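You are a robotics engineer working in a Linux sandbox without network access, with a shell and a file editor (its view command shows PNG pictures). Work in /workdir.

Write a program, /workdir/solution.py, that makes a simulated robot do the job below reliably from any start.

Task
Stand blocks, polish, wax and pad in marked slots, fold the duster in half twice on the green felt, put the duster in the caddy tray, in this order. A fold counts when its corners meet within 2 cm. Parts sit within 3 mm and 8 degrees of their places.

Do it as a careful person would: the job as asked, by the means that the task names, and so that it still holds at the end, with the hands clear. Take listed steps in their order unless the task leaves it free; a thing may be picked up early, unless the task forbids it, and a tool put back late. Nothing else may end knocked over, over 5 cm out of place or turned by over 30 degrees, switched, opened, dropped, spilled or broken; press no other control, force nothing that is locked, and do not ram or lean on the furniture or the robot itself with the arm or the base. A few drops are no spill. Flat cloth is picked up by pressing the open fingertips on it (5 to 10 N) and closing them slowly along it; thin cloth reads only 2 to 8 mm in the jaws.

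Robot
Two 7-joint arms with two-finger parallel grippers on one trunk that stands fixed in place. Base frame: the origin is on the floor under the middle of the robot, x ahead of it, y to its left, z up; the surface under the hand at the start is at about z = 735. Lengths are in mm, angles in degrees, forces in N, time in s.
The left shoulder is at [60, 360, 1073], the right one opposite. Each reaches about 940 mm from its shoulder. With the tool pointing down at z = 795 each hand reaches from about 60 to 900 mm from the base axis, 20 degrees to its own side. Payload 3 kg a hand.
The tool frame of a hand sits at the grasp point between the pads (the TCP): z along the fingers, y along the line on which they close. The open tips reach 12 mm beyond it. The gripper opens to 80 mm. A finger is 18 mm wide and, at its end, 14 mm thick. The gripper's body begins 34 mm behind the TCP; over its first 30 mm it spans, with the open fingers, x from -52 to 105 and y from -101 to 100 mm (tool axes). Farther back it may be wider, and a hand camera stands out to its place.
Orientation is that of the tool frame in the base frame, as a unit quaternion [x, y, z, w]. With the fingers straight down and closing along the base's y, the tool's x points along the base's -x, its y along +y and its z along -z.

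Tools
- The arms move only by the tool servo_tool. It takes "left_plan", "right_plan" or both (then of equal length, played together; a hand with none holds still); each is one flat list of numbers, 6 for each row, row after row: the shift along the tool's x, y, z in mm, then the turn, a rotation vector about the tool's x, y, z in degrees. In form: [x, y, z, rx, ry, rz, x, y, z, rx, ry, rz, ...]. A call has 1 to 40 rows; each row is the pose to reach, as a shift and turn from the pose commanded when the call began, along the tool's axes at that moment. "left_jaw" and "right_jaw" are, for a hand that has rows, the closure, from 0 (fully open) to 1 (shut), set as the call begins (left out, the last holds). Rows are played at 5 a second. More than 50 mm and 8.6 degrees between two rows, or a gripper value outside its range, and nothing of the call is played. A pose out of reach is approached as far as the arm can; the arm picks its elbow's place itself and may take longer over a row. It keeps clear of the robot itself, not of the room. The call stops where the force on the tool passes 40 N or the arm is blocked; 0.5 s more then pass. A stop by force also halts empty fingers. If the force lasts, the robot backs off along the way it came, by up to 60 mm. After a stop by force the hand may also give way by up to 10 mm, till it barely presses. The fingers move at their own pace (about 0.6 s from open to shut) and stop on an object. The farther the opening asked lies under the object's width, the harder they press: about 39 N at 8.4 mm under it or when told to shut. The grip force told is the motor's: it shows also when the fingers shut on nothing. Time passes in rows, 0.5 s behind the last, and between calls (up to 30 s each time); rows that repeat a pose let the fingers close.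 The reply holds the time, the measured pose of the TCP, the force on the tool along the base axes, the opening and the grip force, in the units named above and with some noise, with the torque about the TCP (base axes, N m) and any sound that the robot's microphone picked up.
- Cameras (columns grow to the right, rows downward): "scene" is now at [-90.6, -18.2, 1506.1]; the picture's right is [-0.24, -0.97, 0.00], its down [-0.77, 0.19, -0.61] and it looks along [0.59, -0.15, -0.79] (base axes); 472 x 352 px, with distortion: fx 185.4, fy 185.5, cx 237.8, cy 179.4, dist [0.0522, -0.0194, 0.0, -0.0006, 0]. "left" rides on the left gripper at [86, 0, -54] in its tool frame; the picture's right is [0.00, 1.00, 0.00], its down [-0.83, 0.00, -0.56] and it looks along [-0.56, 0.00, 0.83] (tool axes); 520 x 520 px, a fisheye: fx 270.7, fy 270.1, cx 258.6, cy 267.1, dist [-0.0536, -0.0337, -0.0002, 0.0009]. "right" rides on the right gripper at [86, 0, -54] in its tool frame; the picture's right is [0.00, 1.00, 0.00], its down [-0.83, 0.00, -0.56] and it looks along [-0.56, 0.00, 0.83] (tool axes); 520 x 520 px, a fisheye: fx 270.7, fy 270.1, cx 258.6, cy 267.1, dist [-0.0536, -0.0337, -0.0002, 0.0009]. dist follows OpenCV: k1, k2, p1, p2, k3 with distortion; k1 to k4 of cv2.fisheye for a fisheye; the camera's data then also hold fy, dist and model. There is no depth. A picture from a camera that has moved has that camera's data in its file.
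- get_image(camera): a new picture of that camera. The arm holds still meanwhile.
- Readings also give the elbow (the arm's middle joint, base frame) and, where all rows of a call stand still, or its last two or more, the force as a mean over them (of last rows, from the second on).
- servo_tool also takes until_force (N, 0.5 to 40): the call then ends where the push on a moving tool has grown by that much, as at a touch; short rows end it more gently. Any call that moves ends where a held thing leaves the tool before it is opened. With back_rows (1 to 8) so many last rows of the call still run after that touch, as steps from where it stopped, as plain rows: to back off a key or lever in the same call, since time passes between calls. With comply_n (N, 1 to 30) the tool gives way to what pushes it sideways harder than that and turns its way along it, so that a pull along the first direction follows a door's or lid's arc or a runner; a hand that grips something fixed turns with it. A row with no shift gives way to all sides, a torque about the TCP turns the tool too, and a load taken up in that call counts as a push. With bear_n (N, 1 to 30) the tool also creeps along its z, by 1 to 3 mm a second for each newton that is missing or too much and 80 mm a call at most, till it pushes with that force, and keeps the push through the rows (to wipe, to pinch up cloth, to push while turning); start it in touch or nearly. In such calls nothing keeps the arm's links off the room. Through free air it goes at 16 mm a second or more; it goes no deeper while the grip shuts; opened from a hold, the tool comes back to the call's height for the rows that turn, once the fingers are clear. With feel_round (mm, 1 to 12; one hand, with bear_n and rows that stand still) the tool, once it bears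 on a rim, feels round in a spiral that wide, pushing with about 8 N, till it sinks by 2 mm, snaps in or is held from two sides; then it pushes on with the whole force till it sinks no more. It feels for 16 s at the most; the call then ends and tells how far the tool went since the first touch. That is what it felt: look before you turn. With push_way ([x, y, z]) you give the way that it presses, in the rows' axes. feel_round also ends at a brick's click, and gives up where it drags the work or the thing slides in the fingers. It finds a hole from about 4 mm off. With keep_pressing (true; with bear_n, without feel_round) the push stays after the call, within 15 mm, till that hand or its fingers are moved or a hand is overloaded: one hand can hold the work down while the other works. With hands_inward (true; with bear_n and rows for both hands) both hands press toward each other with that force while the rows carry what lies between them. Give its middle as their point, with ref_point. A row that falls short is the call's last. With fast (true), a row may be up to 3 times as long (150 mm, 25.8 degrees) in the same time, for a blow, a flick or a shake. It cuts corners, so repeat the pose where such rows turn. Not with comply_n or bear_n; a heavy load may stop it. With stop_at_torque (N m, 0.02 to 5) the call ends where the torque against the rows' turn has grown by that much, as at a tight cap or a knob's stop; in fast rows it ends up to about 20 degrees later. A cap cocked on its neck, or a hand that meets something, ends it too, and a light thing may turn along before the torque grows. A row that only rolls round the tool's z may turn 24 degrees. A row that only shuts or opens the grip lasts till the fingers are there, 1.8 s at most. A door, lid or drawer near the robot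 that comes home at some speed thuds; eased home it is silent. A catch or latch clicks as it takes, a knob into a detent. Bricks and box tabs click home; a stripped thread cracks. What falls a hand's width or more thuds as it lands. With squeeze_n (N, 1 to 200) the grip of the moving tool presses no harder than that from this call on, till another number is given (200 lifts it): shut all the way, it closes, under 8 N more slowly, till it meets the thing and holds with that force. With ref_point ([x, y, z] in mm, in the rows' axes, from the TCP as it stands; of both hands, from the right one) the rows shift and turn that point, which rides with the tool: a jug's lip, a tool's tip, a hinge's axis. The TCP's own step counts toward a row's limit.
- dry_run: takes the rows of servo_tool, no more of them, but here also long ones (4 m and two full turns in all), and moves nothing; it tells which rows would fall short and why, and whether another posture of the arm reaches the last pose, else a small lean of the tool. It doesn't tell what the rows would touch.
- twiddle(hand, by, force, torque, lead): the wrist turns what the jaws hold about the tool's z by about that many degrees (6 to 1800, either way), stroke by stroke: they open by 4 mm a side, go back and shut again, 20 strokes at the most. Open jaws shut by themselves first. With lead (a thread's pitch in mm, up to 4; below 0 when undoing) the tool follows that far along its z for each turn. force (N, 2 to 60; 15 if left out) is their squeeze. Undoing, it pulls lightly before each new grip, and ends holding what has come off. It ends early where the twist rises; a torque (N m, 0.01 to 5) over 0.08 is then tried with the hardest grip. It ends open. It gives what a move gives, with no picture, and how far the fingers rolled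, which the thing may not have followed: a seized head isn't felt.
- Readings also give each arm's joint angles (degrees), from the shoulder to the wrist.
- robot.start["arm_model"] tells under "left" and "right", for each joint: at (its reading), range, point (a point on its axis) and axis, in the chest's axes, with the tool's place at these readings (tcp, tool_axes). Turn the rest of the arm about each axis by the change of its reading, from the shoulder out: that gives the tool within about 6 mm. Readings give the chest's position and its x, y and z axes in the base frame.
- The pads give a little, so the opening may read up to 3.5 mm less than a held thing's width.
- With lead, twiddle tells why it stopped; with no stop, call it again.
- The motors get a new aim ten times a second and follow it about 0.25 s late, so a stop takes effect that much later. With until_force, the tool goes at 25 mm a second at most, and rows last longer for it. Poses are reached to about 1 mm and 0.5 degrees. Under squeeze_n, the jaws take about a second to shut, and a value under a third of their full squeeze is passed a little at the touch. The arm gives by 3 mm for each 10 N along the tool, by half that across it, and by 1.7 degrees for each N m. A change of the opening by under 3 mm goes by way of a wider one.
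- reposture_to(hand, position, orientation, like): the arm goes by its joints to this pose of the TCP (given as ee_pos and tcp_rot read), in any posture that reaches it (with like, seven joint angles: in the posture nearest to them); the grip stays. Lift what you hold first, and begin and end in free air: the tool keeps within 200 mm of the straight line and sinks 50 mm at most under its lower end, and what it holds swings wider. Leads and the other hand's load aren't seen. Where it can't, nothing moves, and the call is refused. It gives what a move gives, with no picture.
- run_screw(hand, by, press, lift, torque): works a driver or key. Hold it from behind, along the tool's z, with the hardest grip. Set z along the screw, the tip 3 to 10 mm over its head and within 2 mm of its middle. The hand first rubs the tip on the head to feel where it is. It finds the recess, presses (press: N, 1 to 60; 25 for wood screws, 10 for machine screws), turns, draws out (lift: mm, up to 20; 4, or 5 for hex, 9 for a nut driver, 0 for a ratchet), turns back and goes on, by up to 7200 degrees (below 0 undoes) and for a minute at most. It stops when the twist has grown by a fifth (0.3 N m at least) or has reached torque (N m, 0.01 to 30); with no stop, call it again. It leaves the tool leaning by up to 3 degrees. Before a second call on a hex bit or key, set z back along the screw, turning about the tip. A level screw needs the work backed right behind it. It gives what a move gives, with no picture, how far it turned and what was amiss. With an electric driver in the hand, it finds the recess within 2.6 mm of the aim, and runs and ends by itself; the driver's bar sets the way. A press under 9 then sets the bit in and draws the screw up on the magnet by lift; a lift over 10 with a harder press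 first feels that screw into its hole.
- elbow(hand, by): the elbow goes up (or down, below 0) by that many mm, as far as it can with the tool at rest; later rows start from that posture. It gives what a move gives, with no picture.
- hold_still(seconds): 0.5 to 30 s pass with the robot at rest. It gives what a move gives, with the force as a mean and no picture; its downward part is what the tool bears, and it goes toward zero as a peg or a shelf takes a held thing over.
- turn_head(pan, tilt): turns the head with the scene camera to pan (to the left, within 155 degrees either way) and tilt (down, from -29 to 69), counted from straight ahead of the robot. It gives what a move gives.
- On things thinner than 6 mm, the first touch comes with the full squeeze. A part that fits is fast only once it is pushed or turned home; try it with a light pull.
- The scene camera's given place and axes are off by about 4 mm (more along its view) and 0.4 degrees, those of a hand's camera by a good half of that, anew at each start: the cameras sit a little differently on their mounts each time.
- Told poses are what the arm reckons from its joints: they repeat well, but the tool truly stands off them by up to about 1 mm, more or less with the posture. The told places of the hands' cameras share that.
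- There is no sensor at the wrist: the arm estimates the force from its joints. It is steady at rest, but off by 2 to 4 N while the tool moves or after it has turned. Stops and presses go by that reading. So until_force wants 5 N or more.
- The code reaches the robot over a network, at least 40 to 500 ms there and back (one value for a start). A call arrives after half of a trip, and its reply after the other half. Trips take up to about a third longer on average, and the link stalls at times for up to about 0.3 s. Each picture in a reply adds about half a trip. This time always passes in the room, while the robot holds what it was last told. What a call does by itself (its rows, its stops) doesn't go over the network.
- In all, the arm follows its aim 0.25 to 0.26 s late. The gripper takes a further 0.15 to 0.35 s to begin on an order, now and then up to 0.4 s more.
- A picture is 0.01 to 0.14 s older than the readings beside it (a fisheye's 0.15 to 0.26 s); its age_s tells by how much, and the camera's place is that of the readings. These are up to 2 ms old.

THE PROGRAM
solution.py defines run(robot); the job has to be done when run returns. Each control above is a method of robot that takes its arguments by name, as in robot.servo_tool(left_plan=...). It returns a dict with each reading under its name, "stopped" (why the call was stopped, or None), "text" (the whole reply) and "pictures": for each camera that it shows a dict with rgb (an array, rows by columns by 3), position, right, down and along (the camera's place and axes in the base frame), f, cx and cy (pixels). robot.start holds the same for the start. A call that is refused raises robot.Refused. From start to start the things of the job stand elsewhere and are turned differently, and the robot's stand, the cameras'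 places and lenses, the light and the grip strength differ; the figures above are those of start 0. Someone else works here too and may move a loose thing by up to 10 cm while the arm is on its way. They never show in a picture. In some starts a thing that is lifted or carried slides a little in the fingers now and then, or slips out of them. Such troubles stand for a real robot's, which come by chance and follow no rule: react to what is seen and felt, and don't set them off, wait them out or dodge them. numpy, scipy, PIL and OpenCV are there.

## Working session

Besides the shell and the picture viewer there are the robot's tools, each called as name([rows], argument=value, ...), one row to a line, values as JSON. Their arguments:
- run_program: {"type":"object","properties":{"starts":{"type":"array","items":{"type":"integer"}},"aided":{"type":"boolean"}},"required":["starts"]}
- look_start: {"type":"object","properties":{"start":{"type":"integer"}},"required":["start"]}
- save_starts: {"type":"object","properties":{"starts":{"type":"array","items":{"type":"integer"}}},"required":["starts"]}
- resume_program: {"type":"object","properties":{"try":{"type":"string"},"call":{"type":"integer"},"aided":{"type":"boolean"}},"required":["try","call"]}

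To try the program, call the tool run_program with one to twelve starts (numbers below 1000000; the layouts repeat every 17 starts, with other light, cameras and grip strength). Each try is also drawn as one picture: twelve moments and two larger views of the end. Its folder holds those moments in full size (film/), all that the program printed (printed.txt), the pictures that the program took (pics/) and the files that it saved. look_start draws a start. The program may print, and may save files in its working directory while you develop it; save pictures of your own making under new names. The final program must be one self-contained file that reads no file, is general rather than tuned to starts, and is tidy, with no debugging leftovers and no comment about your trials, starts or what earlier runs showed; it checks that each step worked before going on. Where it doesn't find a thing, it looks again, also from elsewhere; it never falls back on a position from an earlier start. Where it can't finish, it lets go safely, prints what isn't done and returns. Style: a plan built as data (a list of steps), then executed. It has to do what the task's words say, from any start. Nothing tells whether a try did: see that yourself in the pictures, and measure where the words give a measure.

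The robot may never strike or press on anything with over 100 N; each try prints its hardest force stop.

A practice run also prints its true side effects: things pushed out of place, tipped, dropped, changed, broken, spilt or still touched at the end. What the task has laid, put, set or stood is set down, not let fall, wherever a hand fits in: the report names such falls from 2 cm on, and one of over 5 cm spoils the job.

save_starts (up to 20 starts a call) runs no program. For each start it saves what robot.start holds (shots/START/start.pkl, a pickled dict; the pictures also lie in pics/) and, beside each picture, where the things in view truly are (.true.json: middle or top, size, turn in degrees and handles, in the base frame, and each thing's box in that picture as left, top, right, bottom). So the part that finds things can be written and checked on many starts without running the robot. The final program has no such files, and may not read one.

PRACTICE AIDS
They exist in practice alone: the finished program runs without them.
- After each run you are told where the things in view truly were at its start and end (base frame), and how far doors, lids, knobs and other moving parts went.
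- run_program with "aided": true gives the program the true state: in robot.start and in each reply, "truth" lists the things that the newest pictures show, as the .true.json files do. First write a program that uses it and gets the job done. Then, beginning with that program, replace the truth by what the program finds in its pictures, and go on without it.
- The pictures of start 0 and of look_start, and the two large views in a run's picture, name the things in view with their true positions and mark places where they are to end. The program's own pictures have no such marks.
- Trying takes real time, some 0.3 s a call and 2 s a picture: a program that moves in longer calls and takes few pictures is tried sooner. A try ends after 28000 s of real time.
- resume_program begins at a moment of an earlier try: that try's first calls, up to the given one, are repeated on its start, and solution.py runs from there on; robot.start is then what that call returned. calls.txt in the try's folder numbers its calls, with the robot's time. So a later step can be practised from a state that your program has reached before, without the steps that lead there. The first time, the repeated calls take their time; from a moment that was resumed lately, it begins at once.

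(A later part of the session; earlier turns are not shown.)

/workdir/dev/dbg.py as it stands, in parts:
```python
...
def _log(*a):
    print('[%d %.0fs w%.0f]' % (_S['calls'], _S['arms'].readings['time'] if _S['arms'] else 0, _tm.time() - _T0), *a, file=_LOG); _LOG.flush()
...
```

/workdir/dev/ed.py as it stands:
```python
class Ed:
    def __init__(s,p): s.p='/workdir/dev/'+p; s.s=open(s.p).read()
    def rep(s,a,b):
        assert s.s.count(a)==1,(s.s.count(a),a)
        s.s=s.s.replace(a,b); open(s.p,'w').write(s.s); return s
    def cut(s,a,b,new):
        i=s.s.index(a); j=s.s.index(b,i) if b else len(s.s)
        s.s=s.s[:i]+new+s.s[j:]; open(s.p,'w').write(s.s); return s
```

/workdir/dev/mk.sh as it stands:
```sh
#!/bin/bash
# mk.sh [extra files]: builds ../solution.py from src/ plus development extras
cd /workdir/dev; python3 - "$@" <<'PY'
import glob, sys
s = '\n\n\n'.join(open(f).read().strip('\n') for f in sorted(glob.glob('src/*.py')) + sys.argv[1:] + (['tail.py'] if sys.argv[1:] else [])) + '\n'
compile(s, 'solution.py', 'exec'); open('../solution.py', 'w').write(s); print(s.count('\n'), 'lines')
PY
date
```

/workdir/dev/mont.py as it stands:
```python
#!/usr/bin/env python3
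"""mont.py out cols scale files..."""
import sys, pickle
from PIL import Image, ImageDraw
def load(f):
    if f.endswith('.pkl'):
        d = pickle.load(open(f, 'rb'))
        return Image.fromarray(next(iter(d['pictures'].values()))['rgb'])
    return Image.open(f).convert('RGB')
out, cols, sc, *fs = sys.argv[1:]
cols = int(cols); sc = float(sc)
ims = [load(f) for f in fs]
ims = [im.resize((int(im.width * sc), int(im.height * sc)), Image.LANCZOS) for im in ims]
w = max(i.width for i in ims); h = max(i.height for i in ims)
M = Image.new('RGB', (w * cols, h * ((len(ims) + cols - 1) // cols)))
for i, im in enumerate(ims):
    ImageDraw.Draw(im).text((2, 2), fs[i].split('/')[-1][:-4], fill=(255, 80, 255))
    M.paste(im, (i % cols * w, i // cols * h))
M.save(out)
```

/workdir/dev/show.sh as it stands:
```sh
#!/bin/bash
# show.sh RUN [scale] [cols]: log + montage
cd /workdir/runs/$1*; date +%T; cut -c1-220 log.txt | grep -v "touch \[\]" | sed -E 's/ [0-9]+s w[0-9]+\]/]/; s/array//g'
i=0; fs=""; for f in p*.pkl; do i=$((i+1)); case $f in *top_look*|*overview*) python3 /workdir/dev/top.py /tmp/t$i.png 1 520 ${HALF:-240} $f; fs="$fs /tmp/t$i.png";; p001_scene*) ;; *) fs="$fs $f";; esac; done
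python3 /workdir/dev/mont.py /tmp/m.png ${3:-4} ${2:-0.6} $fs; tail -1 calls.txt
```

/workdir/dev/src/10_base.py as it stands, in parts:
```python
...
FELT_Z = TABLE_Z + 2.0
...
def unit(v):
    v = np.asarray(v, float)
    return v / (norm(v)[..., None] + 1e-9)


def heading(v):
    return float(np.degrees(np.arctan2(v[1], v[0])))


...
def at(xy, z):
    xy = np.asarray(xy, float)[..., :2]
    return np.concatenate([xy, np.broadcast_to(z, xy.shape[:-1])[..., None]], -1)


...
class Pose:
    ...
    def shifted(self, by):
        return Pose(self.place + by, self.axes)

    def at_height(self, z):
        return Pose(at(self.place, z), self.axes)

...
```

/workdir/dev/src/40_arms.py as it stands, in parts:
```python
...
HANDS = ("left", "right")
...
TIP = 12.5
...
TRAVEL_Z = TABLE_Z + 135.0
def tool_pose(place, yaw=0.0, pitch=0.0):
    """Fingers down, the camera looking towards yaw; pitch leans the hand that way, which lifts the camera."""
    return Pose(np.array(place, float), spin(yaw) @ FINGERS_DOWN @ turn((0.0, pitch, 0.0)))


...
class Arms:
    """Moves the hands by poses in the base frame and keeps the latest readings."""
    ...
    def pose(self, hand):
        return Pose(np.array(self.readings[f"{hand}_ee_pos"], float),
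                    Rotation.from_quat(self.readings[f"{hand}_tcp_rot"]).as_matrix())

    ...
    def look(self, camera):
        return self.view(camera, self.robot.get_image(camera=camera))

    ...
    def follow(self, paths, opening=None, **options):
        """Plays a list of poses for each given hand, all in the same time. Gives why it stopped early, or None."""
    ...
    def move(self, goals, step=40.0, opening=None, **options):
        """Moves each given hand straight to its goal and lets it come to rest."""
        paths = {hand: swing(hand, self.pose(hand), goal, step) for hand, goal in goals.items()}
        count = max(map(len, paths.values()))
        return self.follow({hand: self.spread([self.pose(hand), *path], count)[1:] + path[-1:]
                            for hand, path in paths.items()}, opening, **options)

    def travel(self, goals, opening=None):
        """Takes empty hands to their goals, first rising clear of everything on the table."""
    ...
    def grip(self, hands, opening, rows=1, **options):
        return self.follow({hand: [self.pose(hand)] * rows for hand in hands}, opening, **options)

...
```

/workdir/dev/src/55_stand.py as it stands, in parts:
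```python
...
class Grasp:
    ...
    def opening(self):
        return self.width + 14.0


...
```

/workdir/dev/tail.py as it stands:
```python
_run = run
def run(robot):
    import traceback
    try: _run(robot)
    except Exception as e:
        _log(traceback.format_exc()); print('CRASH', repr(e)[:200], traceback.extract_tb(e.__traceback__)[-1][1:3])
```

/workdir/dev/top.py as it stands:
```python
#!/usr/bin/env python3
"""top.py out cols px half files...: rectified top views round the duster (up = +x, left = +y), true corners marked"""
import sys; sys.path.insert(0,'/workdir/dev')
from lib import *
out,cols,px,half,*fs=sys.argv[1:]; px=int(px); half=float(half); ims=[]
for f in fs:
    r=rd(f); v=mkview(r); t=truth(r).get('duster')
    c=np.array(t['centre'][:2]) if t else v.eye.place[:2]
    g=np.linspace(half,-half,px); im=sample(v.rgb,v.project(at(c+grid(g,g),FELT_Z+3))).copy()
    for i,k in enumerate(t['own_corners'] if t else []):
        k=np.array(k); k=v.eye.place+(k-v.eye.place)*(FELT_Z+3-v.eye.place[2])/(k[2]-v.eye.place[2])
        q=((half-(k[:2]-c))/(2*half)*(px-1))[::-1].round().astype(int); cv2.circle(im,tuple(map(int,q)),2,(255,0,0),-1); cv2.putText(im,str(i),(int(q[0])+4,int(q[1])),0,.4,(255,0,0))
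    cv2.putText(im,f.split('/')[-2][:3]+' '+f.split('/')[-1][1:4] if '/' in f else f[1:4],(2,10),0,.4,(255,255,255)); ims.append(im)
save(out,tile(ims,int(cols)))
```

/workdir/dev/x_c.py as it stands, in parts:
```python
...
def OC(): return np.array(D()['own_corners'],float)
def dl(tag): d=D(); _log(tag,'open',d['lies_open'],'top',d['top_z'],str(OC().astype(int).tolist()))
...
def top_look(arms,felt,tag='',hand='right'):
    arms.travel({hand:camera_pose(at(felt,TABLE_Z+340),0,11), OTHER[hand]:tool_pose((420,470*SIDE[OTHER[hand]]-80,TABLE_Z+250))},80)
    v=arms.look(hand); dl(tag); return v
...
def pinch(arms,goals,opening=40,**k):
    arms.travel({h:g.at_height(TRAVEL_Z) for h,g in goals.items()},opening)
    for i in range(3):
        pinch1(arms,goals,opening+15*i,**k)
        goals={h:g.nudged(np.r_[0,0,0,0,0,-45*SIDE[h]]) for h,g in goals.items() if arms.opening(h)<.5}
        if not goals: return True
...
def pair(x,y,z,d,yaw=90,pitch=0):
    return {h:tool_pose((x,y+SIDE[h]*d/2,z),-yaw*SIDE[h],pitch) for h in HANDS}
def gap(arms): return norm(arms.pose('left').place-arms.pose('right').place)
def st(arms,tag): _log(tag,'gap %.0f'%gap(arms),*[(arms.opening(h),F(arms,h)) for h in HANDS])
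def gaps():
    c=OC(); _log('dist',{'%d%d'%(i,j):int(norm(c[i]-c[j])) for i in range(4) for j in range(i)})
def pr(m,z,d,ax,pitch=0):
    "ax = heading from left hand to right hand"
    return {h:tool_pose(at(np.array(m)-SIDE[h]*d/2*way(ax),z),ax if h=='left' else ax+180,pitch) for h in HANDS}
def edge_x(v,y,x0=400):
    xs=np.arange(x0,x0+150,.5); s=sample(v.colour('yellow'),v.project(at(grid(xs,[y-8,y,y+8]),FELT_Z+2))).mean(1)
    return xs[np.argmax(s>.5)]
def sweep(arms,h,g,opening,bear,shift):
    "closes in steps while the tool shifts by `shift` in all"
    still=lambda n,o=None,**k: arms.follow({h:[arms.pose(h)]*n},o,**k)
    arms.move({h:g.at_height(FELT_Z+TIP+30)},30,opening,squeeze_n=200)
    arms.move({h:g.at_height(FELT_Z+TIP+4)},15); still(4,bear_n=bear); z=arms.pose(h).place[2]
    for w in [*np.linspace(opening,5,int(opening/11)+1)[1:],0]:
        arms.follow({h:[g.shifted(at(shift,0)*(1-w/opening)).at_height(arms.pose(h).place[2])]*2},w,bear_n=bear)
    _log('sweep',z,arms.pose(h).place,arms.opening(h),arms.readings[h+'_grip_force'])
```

resume_program(try="025_start1", call=282, aided=true)

```text
start 1: the program ran to its end; ended at 642 s after 24 calls; force stops 0; side effects: none; picture: runs/029_start1/film.png
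truly, at the start (base frame, mm): purple sanding block middle [453.0, 259.0, 765.0], turned 79.0 degrees; red sanding block middle [464.0, 142.0, 765.0], turned 8.0 degrees; orange sanding block middle [413.0, -77.0, 767.0], turned -95.0 degrees; green sanding block middle [396.0, 45.0, 767.0], turned -146.0 degrees; blue sanding block middle [422.0, -21.0, 767.0], turned 113.0 degrees; polish bottle middle [375.0, 228.0, 782.0], turned 15.0 degrees; wax tin middle [539.0, 147.0, 762.0], turned 169.0 degrees; buffing pad middle [395.0, 139.0, 773.0], turned -69.0 degrees; duster middle [753.0, 128.0, 753.0], its own corners [[717.0, 229.0, 738.0], [801.0, 218.0, 747.0], [753.0, 29.0, 736.0], [654.0, 111.0, 736.0]], 25% lying open; green felt top [514.0, -106.0, 737.0], turned 90.0 degrees; caddy tray top [626.0, -436.0, 741.0], turned -90.0 degrees; finishing caddy middle [542.0, -436.0, 752.0], turned -90.0 degrees
truly, at the end (base frame, mm): purple sanding block middle [392.0, -342.0, 773.0], turned 90.0 degrees; red sanding block middle [392.0, -389.0, 773.0], turned -90.0 degrees; orange sanding block middle [392.0, -436.0, 773.0], turned -90.0 degrees; green sanding block middle [392.0, -483.0, 773.0], turned -90.0 degrees; blue sanding block middle [392.0, -530.0, 773.0], turned 90.0 degrees; polish bottle middle [471.0, -358.0, 790.0], turned 12.0 degrees; wax tin middle [471.0, -436.0, 770.0], turned 169.0 degrees; buffing pad middle [472.0, -514.0, 781.0], turned -77.0 degrees; duster middle [546.0, -65.0, 743.0], its own corners [[465.0, -7.0, 743.0], [489.0, 5.0, 746.0], [487.0, 7.0, 740.0], [491.0, 15.0, 738.0]], 27% lying open; green felt top [514.0, -106.0, 737.0], turned 90.0 degrees; caddy tray top [626.0, -436.0, 741.0], turned -90.0 degrees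; finishing caddy middle [542.0, -436.0, 752.0], turned -90.0 degrees
```

```bash
HALF=130 /workdir/dev/show.sh 029 0.65 4
```

```text
00:00:50
[10]    stop: stopped in row 1 (left hand): the held thing left the tool ['stopped in row 1 (left hand): the held thing left the tool; the commanded pose is now the measured one'] (([482.6, -81.2, 753.9]), 
[11] pinch 66 [753.4 752.4] [8.4 8.3] [(([  2.6,  -0.5, 753.5]), 2.8, 37.1), (([ -0.6,   0.1, 752.6]), 2.2, 36.9)]
[14] hung open 0.07 top 921.0 [[468, -91, 763], [460, -93, 782], [454, -68, 779], [448, -71, 788]]
[14] dist {'10': 20, '20': 31, '21': 25, '30': 37, '31': 25, '32': 11}
[19] down open 0.24 top 777.0 [[463, -8, 741], [476, -2, 745], [486, 6, 739], [489, 15, 738]]
[24] fold2 open 0.27 top 762.0 [[465, -7, 743], [489, 5, 746], [487, 7, 740], [491, 15, 738]]
[24] dist {'10': 27, '20': 26, '21': 6, '30': 34, '31': 12, '32': 9}
306 641.6 s get_image
```

View /tmp/m.png

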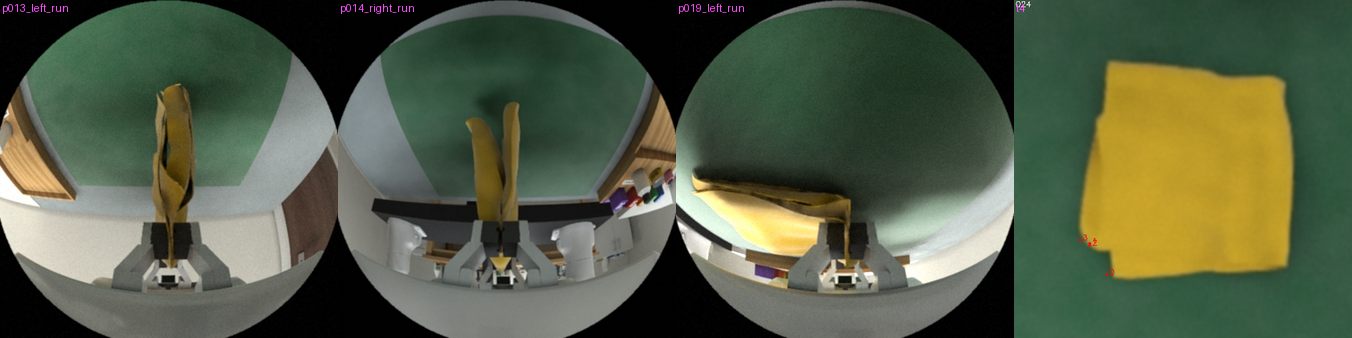

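```bash
cd /workdir/dev
cat > x_e.py <<'E'
def pr2(m,z,d,ax):
    a,b=pr(m,z,d,ax,-12),pr(m,z,d,ax,-26); return {'left':a['left'],'right':b['right']}
def run(robot):
    arms = Arms(robot); felt=np.array([514,-106.]); h='left'; y=-81
    still=lambda n,o=None,**k: arms.follow({h:[arms.pose(h)]*n},o,**k)
    arms.travel({'right':tool_pose((560,-380,980),90)})
    arms.travel({h:tool_pose((475,y,790),0,-12)},70); still(2); x=edge_x(arms.look(h),y); _log(x)
    g=tool_pose((x+36,y,0),-90); arms.move({h:g.at_height(790)},opening=34); arms.move({h:g.at_height(754)},15); still(3,bear_n=5)
    still(2,24,bear_n=5); still(2,14,bear_n=5); arms.move({h:g.at_height(790)},10)
    arms.move({h:tool_pose((475,y,790),0,-12)},opening=70); still(2); x=edge_x(arms.look(h),y); _log(x); dl('pulled')
    xa=x+3+6; xo=592; d=xo-xa; m=((xa+xo)/2,y)
    if not pinch(arms,pr2(m,0,d,0),54): return
    arms.look('left')
    if arms.move(pr2(m,910,d,0),15): return
    arms.look('left'); dl('hung'); gaps()
    arms.move(pr2((450,-79),910,d,-90),15)
    arms.move(pr2((450,-79),880,d,-90),15)
    arms.move(pr2((490,-79),850,d,-90),10)
    arms.move(pr2((590,-79),760,d,-90),12)
    arms.grip(HANDS,20,2); arms.move(pr2((630,-79),780,d,-90),8); arms.move(pr2((630,-79),870,d+60,-90),20)
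    top_look(arms,felt,'fold2'); gaps()
E
./mk.sh dbg.py x_c.py x_e.py
```

```text
1560 lines
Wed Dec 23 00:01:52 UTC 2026
```

resume_program(try="025_start1", call=282, aided=true)

```text
start 1: the program ran to its end; ended at 669 s after 35 calls; force stops 0; side effects: none; picture: runs/030_start1/film.png
truly, at the start (base frame, mm): purple sanding block middle [453.0, 259.0, 765.0], turned 79.0 degrees; red sanding block middle [464.0, 142.0, 765.0], turned 8.0 degrees; orange sanding block middle [413.0, -77.0, 767.0], turned -95.0 degrees; green sanding block middle [396.0, 45.0, 767.0], turned -146.0 degrees; blue sanding block middle [422.0, -21.0, 767.0], turned 113.0 degrees; polish bottle middle [375.0, 228.0, 782.0], turned 15.0 degrees; wax tin middle [539.0, 147.0, 762.0], turned 169.0 degrees; buffing pad middle [395.0, 139.0, 773.0], turned -69.0 degrees; duster middle [753.0, 128.0, 753.0], its own corners [[717.0, 229.0, 738.0], [801.0, 218.0, 747.0], [753.0, 29.0, 736.0], [654.0, 111.0, 736.0]], 25% lying open; green felt top [514.0, -106.0, 737.0], turned 90.0 degrees; caddy tray top [626.0, -436.0, 741.0], turned -90.0 degrees; finishing caddy middle [542.0, -436.0, 752.0], turned -90.0 degrees
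truly, at the end (base frame, mm): purple sanding block middle [392.0, -342.0, 773.0], turned 90.0 degrees; red sanding block middle [392.0, -389.0, 773.0], turned -90.0 degrees; orange sanding block middle [392.0, -436.0, 773.0], turned -90.0 degrees; green sanding block middle [392.0, -483.0, 773.0], turned -90.0 degrees; blue sanding block middle [392.0, -530.0, 773.0], turned 90.0 degrees; polish bottle middle [471.0, -358.0, 790.0], turned 12.0 degrees; wax tin middle [471.0, -436.0, 770.0], turned 169.0 degrees; buffing pad middle [472.0, -514.0, 781.0], turned -77.0 degrees; duster middle [530.0, -87.0, 748.0], its own corners [[468.0, -109.0, 738.0], [495.0, -2.0, 739.0], [477.0, -5.0, 739.0], [465.0, -61.0, 738.0]], 27% lying open; green felt top [514.0, -106.0, 737.0], turned 90.0 degrees; caddy tray top [626.0, -436.0, 741.0], turned -90.0 degrees; finishing caddy middle [542.0, -436.0, 752.0], turned -90.0 degrees
```

```bash
HALF=130 /workdir/dev/show.sh 030 0.75 3
```

```text
00:07:05
[4] 477.0
[13] 472.0
[13] pulled open 0.46 top 758.0 [[467, -232, 741], [466, -217, 744], [471, 67, 741], [487, 44, 738]]
[23] pinch 54 [752.9 753.1] [ 7.2 11. ] [(([  1.7,  -1.3, 752.9]), 10.0, 37.2), (([ -1.2,   0.4, 753.3]), 6.6, 15.6)]
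[26] hung open 0.11 top 912.0 [[547, -120, 738], [472, -104, 777], [488, -59, 757], [503, -49, 747]]
[26] dist {'10': 86, '20': 86, '21': 51, '30': 84, '31': 69, '32': 20}
[35] fold2 open 0.27 top 773.0 [[468, -109, 738], [495, -2, 739], [477, -5, 739], [465, -61, 738]]
[35] dist {'10': 110, '20': 104, '21': 18, '30': 48, '31': 66, '32': 57}
317 668.9 s get_image
```

View /tmp/m.png

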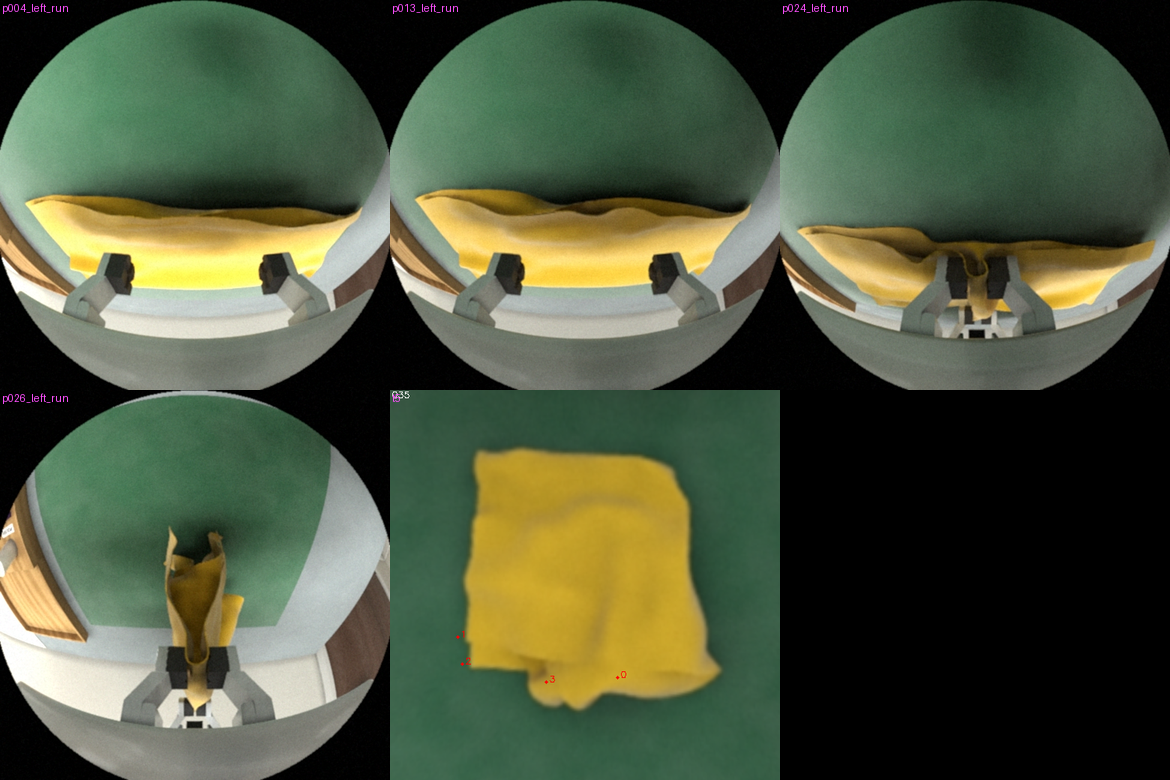

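```bash
cd /workdir/dev; cat > x_e.py <<'E'
def run(robot):
    arms = Arms(robot); felt=np.array([514,-106.]); y=-80; P=-20
    still=lambda h,n,o=None,**k: arms.follow({h:[arms.pose(h)]*n},o,**k)
    arms.travel({'left':tool_pose((440,y,790),0,P)},70)
    if not pinch(arms,{'right':tool_pose((590,y,0),180,-4)},72): return
    arms.look('left'); dl('O')
    arms.move({'right':tool_pose((590,y,756),180,P)}); still('left',2); v=arms.look('left'); dl('leant')
    x=(edge_x(v,y-45)+edge_x(v,y+45))/2; xa=min(x+18,486); _log(x)
    arms.move({'left':tool_pose((xa,y,790),0,P)},opening=50); arms.move({'left':tool_pose((xa,y,756),0,P)},10); arms.look('left')
    for w in (36,22,8,0): still('left',2,w)
    _log(arms.opening('left')); arms.look('left'); dl('A')
    d=590-xa; m=((xa+590)/2,y)
    if arms.move(pr(m,910,d,0,P),15): return
    arms.look('left'); dl('hung'); gaps()
    arms.move(pr((450,-79),910,d,-90,P),15)
    arms.move(pr((450,-79),875,d,-90,P),15)
    arms.move(pr((490,-79),845,d,-90,P),10)
    arms.move(pr((590,-79),760,d,-90,P),12)
    arms.grip(HANDS,20,2); arms.move(pr((630,-79),780,d,-90,P),8); arms.move(pr((630,-79),870,d+60,-90,P),20)
    top_look(arms,felt,'fold2'); gaps()
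E
./mk.sh dbg.py x_c.py x_e.py
```

```text
1559 lines
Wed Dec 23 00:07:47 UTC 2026
```

resume_program(try="025_start1", call=282, aided=true)

```text
start 1: the program ran to its end; ended at 660 s after 35 calls; force stops 0; side effects: none; picture: runs/031_start1/film.png
truly, at the start (base frame, mm): purple sanding block middle [453.0, 259.0, 765.0], turned 79.0 degrees; red sanding block middle [464.0, 142.0, 765.0], turned 8.0 degrees; orange sanding block middle [413.0, -77.0, 767.0], turned -95.0 degrees; green sanding block middle [396.0, 45.0, 767.0], turned -146.0 degrees; blue sanding block middle [422.0, -21.0, 767.0], turned 113.0 degrees; polish bottle middle [375.0, 228.0, 782.0], turned 15.0 degrees; wax tin middle [539.0, 147.0, 762.0], turned 169.0 degrees; buffing pad middle [395.0, 139.0, 773.0], turned -69.0 degrees; duster middle [753.0, 128.0, 753.0], its own corners [[717.0, 229.0, 738.0], [801.0, 218.0, 747.0], [753.0, 29.0, 736.0], [654.0, 111.0, 736.0]], 25% lying open; green felt top [514.0, -106.0, 737.0], turned 90.0 degrees; caddy tray top [626.0, -436.0, 741.0], turned -90.0 degrees; finishing caddy middle [542.0, -436.0, 752.0], turned -90.0 degrees
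truly, at the end (base frame, mm): purple sanding block middle [392.0, -342.0, 773.0], turned 90.0 degrees; red sanding block middle [392.0, -389.0, 773.0], turned -90.0 degrees; orange sanding block middle [392.0, -436.0, 773.0], turned -90.0 degrees; green sanding block middle [392.0, -483.0, 773.0], turned -90.0 degrees; blue sanding block middle [392.0, -530.0, 773.0], turned 90.0 degrees; polish bottle middle [471.0, -358.0, 790.0], turned 12.0 degrees; wax tin middle [471.0, -436.0, 770.0], turned 169.0 degrees; buffing pad middle [472.0, -514.0, 781.0], turned -77.0 degrees; duster middle [550.0, -76.0, 747.0], its own corners [[454.0, -46.0, 743.0], [481.0, -12.0, 746.0], [508.0, -36.0, 749.0], [492.0, -2.0, 738.0]], 26% lying open; green felt top [514.0, -106.0, 737.0], turned 90.0 degrees; caddy tray top [626.0, -436.0, 741.0], turned -90.0 degrees; finishing caddy middle [542.0, -436.0, 752.0], turned -90.0 degrees
```

```bash
HALF=130 /workdir/dev/show.sh 031 0.7 3
```

```text
00:12:37
[12] pinch 72 [751.] [7.9] [(([  0.4,   1.5, 751. ]), 2.2, 36.9)]
[13] O open 0.44 top 768.0 [[492, -227, 741], [489, -212, 744], [505, 67, 745], [487, 45, 737]]
[16] leant open 0.43 top 776.0 [[491, -227, 741], [488, -211, 744], [506, 66, 745], [487, 45, 737]]
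[16] 467.25
[23] 3.2
[24] A open 0.4 top 771.0 [[490, -226, 741], [476, -198, 742], [489, 48, 754], [481, 22, 738]]
[26] hung open 0.09 top 922.0 [[499, -85, 749], [469, -95, 787], [494, -62, 769], [474, -71, 787]]
[26] dist {'10': 49, '20': 30, '21': 45, '30': 47, '31': 24, '32': 28}
[35] fold2 open 0.26 top 763.0 [[454, -46, 743], [481, -12, 746], [508, -36, 749], [492, -2, 738]]
[35] dist {'10': 43, '20': 55, '21': 36, '30': 58, '31': 16, '32': 39}
317 660.0 s get_image
```

View /tmp/m.png

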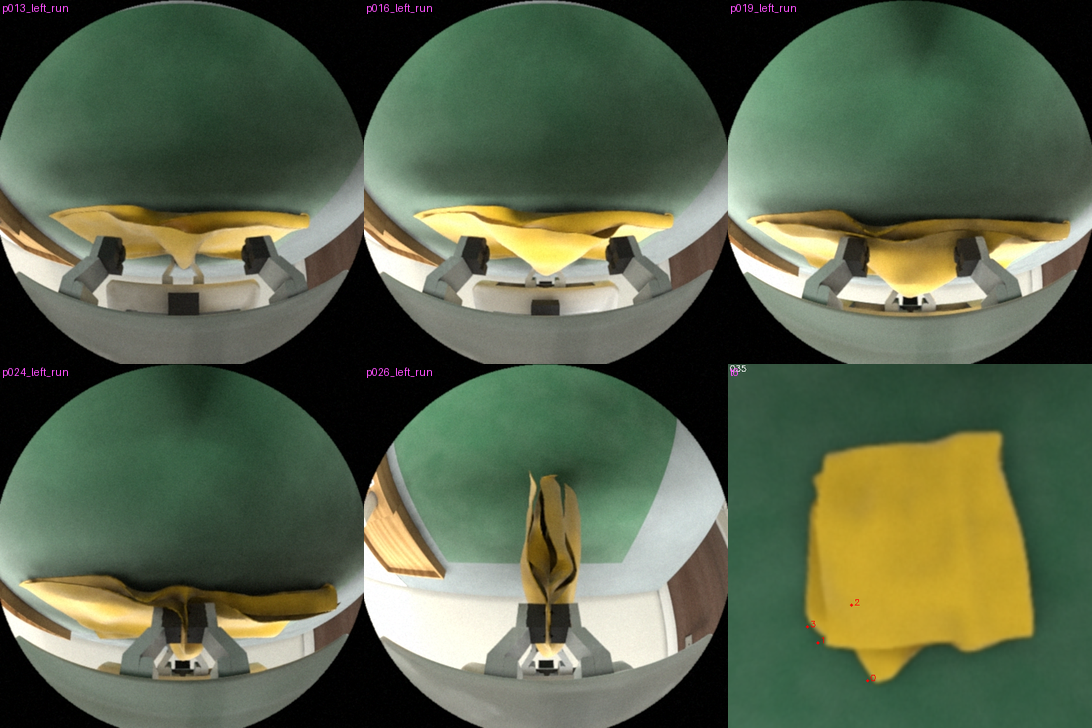

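```bash
cd /workdir/dev
python3 - <<'E'
from ed import Ed
Ed('x_c.py').cut("def sweep(",None,'''def sweep(arms,G,opening,bear,shift):
    "closes in steps while the tool shifts by `shift` in all"
    still=lambda n,o=None,**k: arms.follow({h:[arms.pose(h)]*n for h in G},o,**k)
    arms.travel({h:g.at_height(TRAVEL_Z) for h,g in G.items()},opening)
    arms.move({h:g.at_height(FELT_Z+TIP+30) for h,g in G.items()},30,opening,squeeze_n=200)
    arms.move({h:g.at_height(FELT_Z+TIP+5) for h,g in G.items()},15); still(4,bear_n=bear)
    for w in [*np.linspace(opening,5,int(opening/11)+1)[1:],0]:
        arms.follow({h:[g.shifted(at(shift,0)*(1-w/opening)).at_height(arms.pose(h).place[2])]*2 for h,g in G.items()},w,bear_n=bear)
    _log('sweep',[(arms.pose(h).place,arms.opening(h),arms.readings[h+'_grip_force']) for h in G])
''')
E
cat > x_e.py <<'E'
def run(robot):
    arms = Arms(robot); felt=np.array([514,-106.]); P=-20; d=106; x=541
    sweep(arms,pr((x,68+7-21),0,d,0,P),42,7,np.array([0,-21.])); arms.look('left'); dl('got')
    y0=33; y1=-225+35
    path=[pr((x,y0+(y1-y0)*s),756+105*np.sin(np.pi*s)**.8,d,0,P) for s in np.linspace(0,.999,22)[1:]]
    arms.follow({h:[p[h] for p in path[:11]] for h in HANDS}); arms.look('left')
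    arms.follow({h:[p[h] for p in path[11:]] for h in HANDS}); arms.grip(HANDS,0,2); arms.look('left'); dl('down')
    arms.grip(HANDS,60,8); arms.look('left'); dl('open')
    arms.move(pr((x,y1+10),800,d,0,P),10); arms.grip(HANDS,60,4);arms.look('left')
    top_look(arms,felt,'fold2'); gaps()
E
./mk.sh dbg.py x_c.py x_e.py
```

```text
1550 lines
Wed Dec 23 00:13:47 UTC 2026
```

resume_program(try="025_start1", call=282, aided=true)

```text
start 1: the program ran to its end; ended at 628 s after 22 calls; force stops 0; side effects: none; picture: runs/032_start1/film.png
truly, at the start (base frame, mm): purple sanding block middle [453.0, 259.0, 765.0], turned 79.0 degrees; red sanding block middle [464.0, 142.0, 765.0], turned 8.0 degrees; orange sanding block middle [413.0, -77.0, 767.0], turned -95.0 degrees; green sanding block middle [396.0, 45.0, 767.0], turned -146.0 degrees; blue sanding block middle [422.0, -21.0, 767.0], turned 113.0 degrees; polish bottle middle [375.0, 228.0, 782.0], turned 15.0 degrees; wax tin middle [539.0, 147.0, 762.0], turned 169.0 degrees; buffing pad middle [395.0, 139.0, 773.0], turned -69.0 degrees; duster middle [753.0, 128.0, 753.0], its own corners [[717.0, 229.0, 738.0], [801.0, 218.0, 747.0], [753.0, 29.0, 736.0], [654.0, 111.0, 736.0]], 25% lying open; green felt top [514.0, -106.0, 737.0], turned 90.0 degrees; caddy tray top [626.0, -436.0, 741.0], turned -90.0 degrees; finishing caddy middle [542.0, -436.0, 752.0], turned -90.0 degrees
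truly, at the end (base frame, mm): purple sanding block middle [392.0, -342.0, 773.0], turned 90.0 degrees; red sanding block middle [392.0, -389.0, 773.0], turned -90.0 degrees; orange sanding block middle [392.0, -436.0, 773.0], turned -90.0 degrees; green sanding block middle [392.0, -483.0, 773.0], turned -90.0 degrees; blue sanding block middle [392.0, -530.0, 773.0], turned 90.0 degrees; polish bottle middle [471.0, -358.0, 790.0], turned 12.0 degrees; wax tin middle [471.0, -436.0, 770.0], turned 169.0 degrees; buffing pad middle [472.0, -514.0, 781.0], turned -77.0 degrees; duster middle [535.0, -140.0, 744.0], its own corners [[467.0, -229.0, 741.0], [465.0, -214.0, 742.0], [472.0, -199.0, 753.0], [576.0, -54.0, 746.0]], 28% lying open; green felt top [514.0, -106.0, 737.0], turned 90.0 degrees; caddy tray top [626.0, -436.0, 741.0], turned -90.0 degrees; finishing caddy middle [542.0, -436.0, 752.0], turned -90.0 degrees
```

```bash
HALF=130 /workdir/dev/show.sh 032 0.7 3
```

```text
00:16:25
[6]    stop: stopped in row 2 (left hand): the held thing left the tool ['stopped in row 2 (left hand): the held thing left the tool; the commanded pose is now the measured one'] (([487.8,  41.6, 753.9]), 1
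[8] sweep [(([488.6,  34.2, 753.5]), 1.8, 37.4), (([593.9,  34.6, 751.5]), 7.6, 21.4)]
[9] got open 0.44 top 763.0 [[467, -229, 741], [466, -215, 744], [473, 35, 739], [490, 42, 737]]
[14] down open 0.28 top 771.0 [[467, -229, 741], [466, -213, 744], [473, -190, 743], [576, -56, 746]]
[16] open open 0.28 top 771.0 [[467, -229, 741], [465, -214, 742], [471, -199, 753], [576, -54, 746]]
[22] fold2 open 0.28 top 771.0 [[467, -229, 741], [465, -214, 742], [472, -199, 753], [576, -54, 746]]
[22] dist {'10': 15, '20': 32, '21': 19, '30': 206, '31': 194, '32': 178}
304 627.7 s get_image
```

View /tmp/m.png

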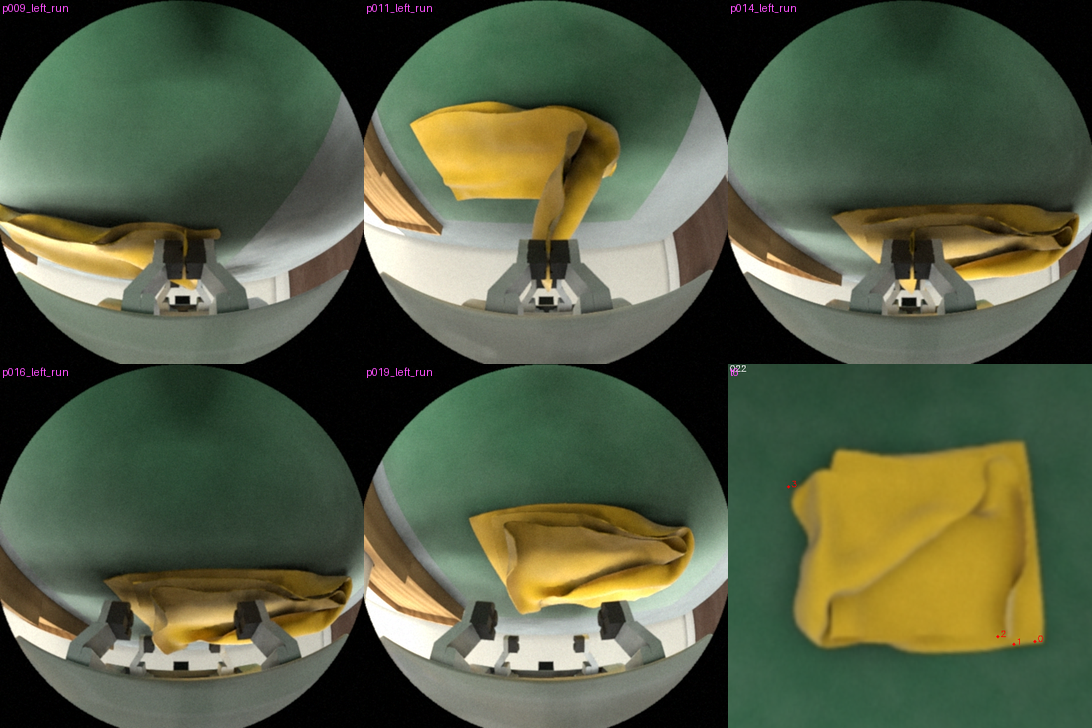

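```bash
cd /workdir/dev; cat > x_e.py <<'E'
PA,PO=-6,-30
def pr2(m,z,d,ax):
    a,b=pr(m,z,d,ax,PA),pr(m,z,d,ax,PO); return {'left':a['left'],'right':b['right']}
def shake(arms,n=4,a=14):
    P={h:arms.pose(h) for h in HANDS}
    arms.follow({h:[P[h].shifted((s*a,0,0)) for s in [1,-1]*n+[0]*8] for h in HANDS})
def run(robot):
    arms = Arms(robot); felt=np.array([514,-106.]); y=-80; x=530
    still=lambda h,n,o=None,**k: arms.follow({h:[arms.pose(h)]*n},o,**k)
    a,b=np.array([551,81.]),np.array([540,-208.]); e=unit(b-a)
    g={'left':tool_pose(at(a+14*e,0),heading(e)),'right':tool_pose(at(b-14*e,0),heading(-e))}
    if not pinch(arms,g,50): return
    d=gap(arms)
    if arms.move(pair(x-80,y,930,d),15): return
    arms.move(pair(x-80,y,930,d+40),2,until_force=5); st(arms,'taut'); d=gap(arms)-5
    arms.move(pair(x-80,y,930,d)); arms.look('left'); dl('hung'); shake(arms); arms.look('left'); dl('shaken')
    arms.move(pair(x-80,y,880,d),15)
    arms.move(pair(x-35,y,850,d),10)
    arms.move(pair(x+65,y,756,d),12)
    arms.grip(HANDS,20,2); arms.move(pair(x+100,y,775,d),8); arms.move(pair(x+100,y,870,d),20)
    top_look(arms,felt,'fold1'); gaps(); c=OC(); y=c[:,1].mean()
    arms.travel({'right':tool_pose((600,-330,950),150),'left':tool_pose((490,y,800),0,0)},70); still('left',2); v=arms.look('left')
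    ex=[edge_x(v,y+k) for k in (-32,-16,0,16,32)]; _log(ex); xa=np.mean(ex)+10; xo=xa+116; m=((xa+xo)/2,y); d=116
    if not pinch(arms,pr2(m,0,d,0),50): return
    arms.look('left')
    if arms.move(pr2(m,910,d,0),15): return
    arms.look('left'); dl('hung'); gaps()
    arms.move(pr2((450,-79),910,d,-90),15)
    arms.move(pr2((450,-79),880,d,-90),15)
    arms.move(pr2((490,-79),850,d,-90),10)
    arms.move(pr2((590,-79),760,d,-90),12)
    arms.grip(HANDS,20,2); arms.move(pr2((630,-79),780,d,-90),8); arms.move(pr2((630,-79),870,d+60,-90),20)
    top_look(arms,felt,'fold2'); gaps()
E
./mk.sh dbg.py x_c.py x_e.py
```

```text
1573 lines
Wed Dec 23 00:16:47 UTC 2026
```

resume_program(try="022_start1", call=262, aided=true)

```text
start 1: the program ran to its end; ended at 647 s after 48 calls; force stops 0; side effects: none; picture: runs/033_start1/film.png
truly, at the start (base frame, mm): purple sanding block middle [453.0, 259.0, 765.0], turned 79.0 degrees; red sanding block middle [464.0, 142.0, 765.0], turned 8.0 degrees; orange sanding block middle [413.0, -77.0, 767.0], turned -95.0 degrees; green sanding block middle [396.0, 45.0, 767.0], turned -146.0 degrees; blue sanding block middle [422.0, -21.0, 767.0], turned 113.0 degrees; polish bottle middle [375.0, 228.0, 782.0], turned 15.0 degrees; wax tin middle [539.0, 147.0, 762.0], turned 169.0 degrees; buffing pad middle [395.0, 139.0, 773.0], turned -69.0 degrees; duster middle [753.0, 128.0, 753.0], its own corners [[717.0, 229.0, 738.0], [801.0, 218.0, 747.0], [753.0, 29.0, 736.0], [654.0, 111.0, 736.0]], 25% lying open; green felt top [514.0, -106.0, 737.0], turned 90.0 degrees; caddy tray top [626.0, -436.0, 741.0], turned -90.0 degrees; finishing caddy middle [542.0, -436.0, 752.0], turned -90.0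 degrees
truly, at the end (base frame, mm): purple sanding block middle [392.0, -342.0, 773.0], turned 90.0 degrees; red sanding block middle [392.0, -389.0, 773.0], turned -90.0 degrees; orange sanding block middle [392.0, -436.0, 773.0], turned -90.0 degrees; green sanding block middle [392.0, -483.0, 773.0], turned -90.0 degrees; blue sanding block middle [392.0, -530.0, 773.0], turned 90.0 degrees; polish bottle middle [471.0, -358.0, 790.0], turned 12.0 degrees; wax tin middle [471.0, -436.0, 770.0], turned 169.0 degrees; buffing pad middle [472.0, -514.0, 781.0], turned -77.0 degrees; duster middle [537.0, -85.0, 742.0], its own corners [[447.0, -20.0, 741.0], [477.0, -10.0, 744.0], [479.0, -30.0, 738.0], [492.0, -19.0, 738.0]], 28% lying open; green felt top [514.0, -106.0, 737.0], turned 90.0 degrees; caddy tray top [626.0, -436.0, 741.0], turned -90.0 degrees; finishing caddy middle [542.0, -436.0, 752.0], turned -90.0 degrees
```

```bash
HALF=170 /workdir/dev/show.sh 033 0.65 4
```

```text
00:22:44
[9] pinch 50 [750.6 750.7] [5.5 2.7] [(([  1.1,  -0.2, 750.5]), 1.8, 37.0), (([  0.8,   0. , 750.4]), 2.0, 36.7)]
[11] taut gap 275 (1.8, ([ 0.2, -3.5, -0.9])) (2.0, ([0.1, 6.1, 0.2]))
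[13] hung open 0.07 top 930.0 [[450, -225, 785], [439, -210, 785], [456, 73, 799], [442, 58, 780]]
[15] shaken open 0.07 top 931.0 [[449, -226, 785], [437, -210, 786], [453, 73, 799], [439, 58, 780]]
[23] fold1 open 0.52 top 752.0 [[467, -228, 743], [465, -215, 745], [478, 76, 738], [460, 58, 751]]
[23] dist {'10': 13, '20': 304, '21': 291, '30': 286, '31': 273, '32': 28}
[26] [np.float64(455.5), np.float64(455.0), np.float64(454.0), np.float64(453.0), np.float64(452.5)]
[35]    stop: stopped in row 1 (left hand): the held thing left the tool ['stopped in row 1 (left hand): the held thing left the tool; the commanded pose is now the measured one'] (([465.7, -77.1, 751.4]),
[36] pinch 50 [751.1 753.5] [7.7 8.4] [(([  2.1,  -0.3, 751.2]), 2.4, 37.3), (([ -1.8,   0.8, 753.4]), 1.8, 37.1)]
[39] hung open 0.08 top 910.0 [[465, -90, 749], [454, -94, 784], [472, -65, 762], [460, -53, 781]]
[39] dist {'10': 36, '20': 29, '21': 40, '30': 49, '31': 41, '32': 25}
[48] fold2 open 0.28 top 762.0 [[447, -20, 741], [477, -10, 744], [479, -30, 738], [492, -19, 738]]
[48] dist {'10': 31, '20': 33, '21': 20, '30': 45, '31': 18, '32': 17}
310 646.8 s get_image
```

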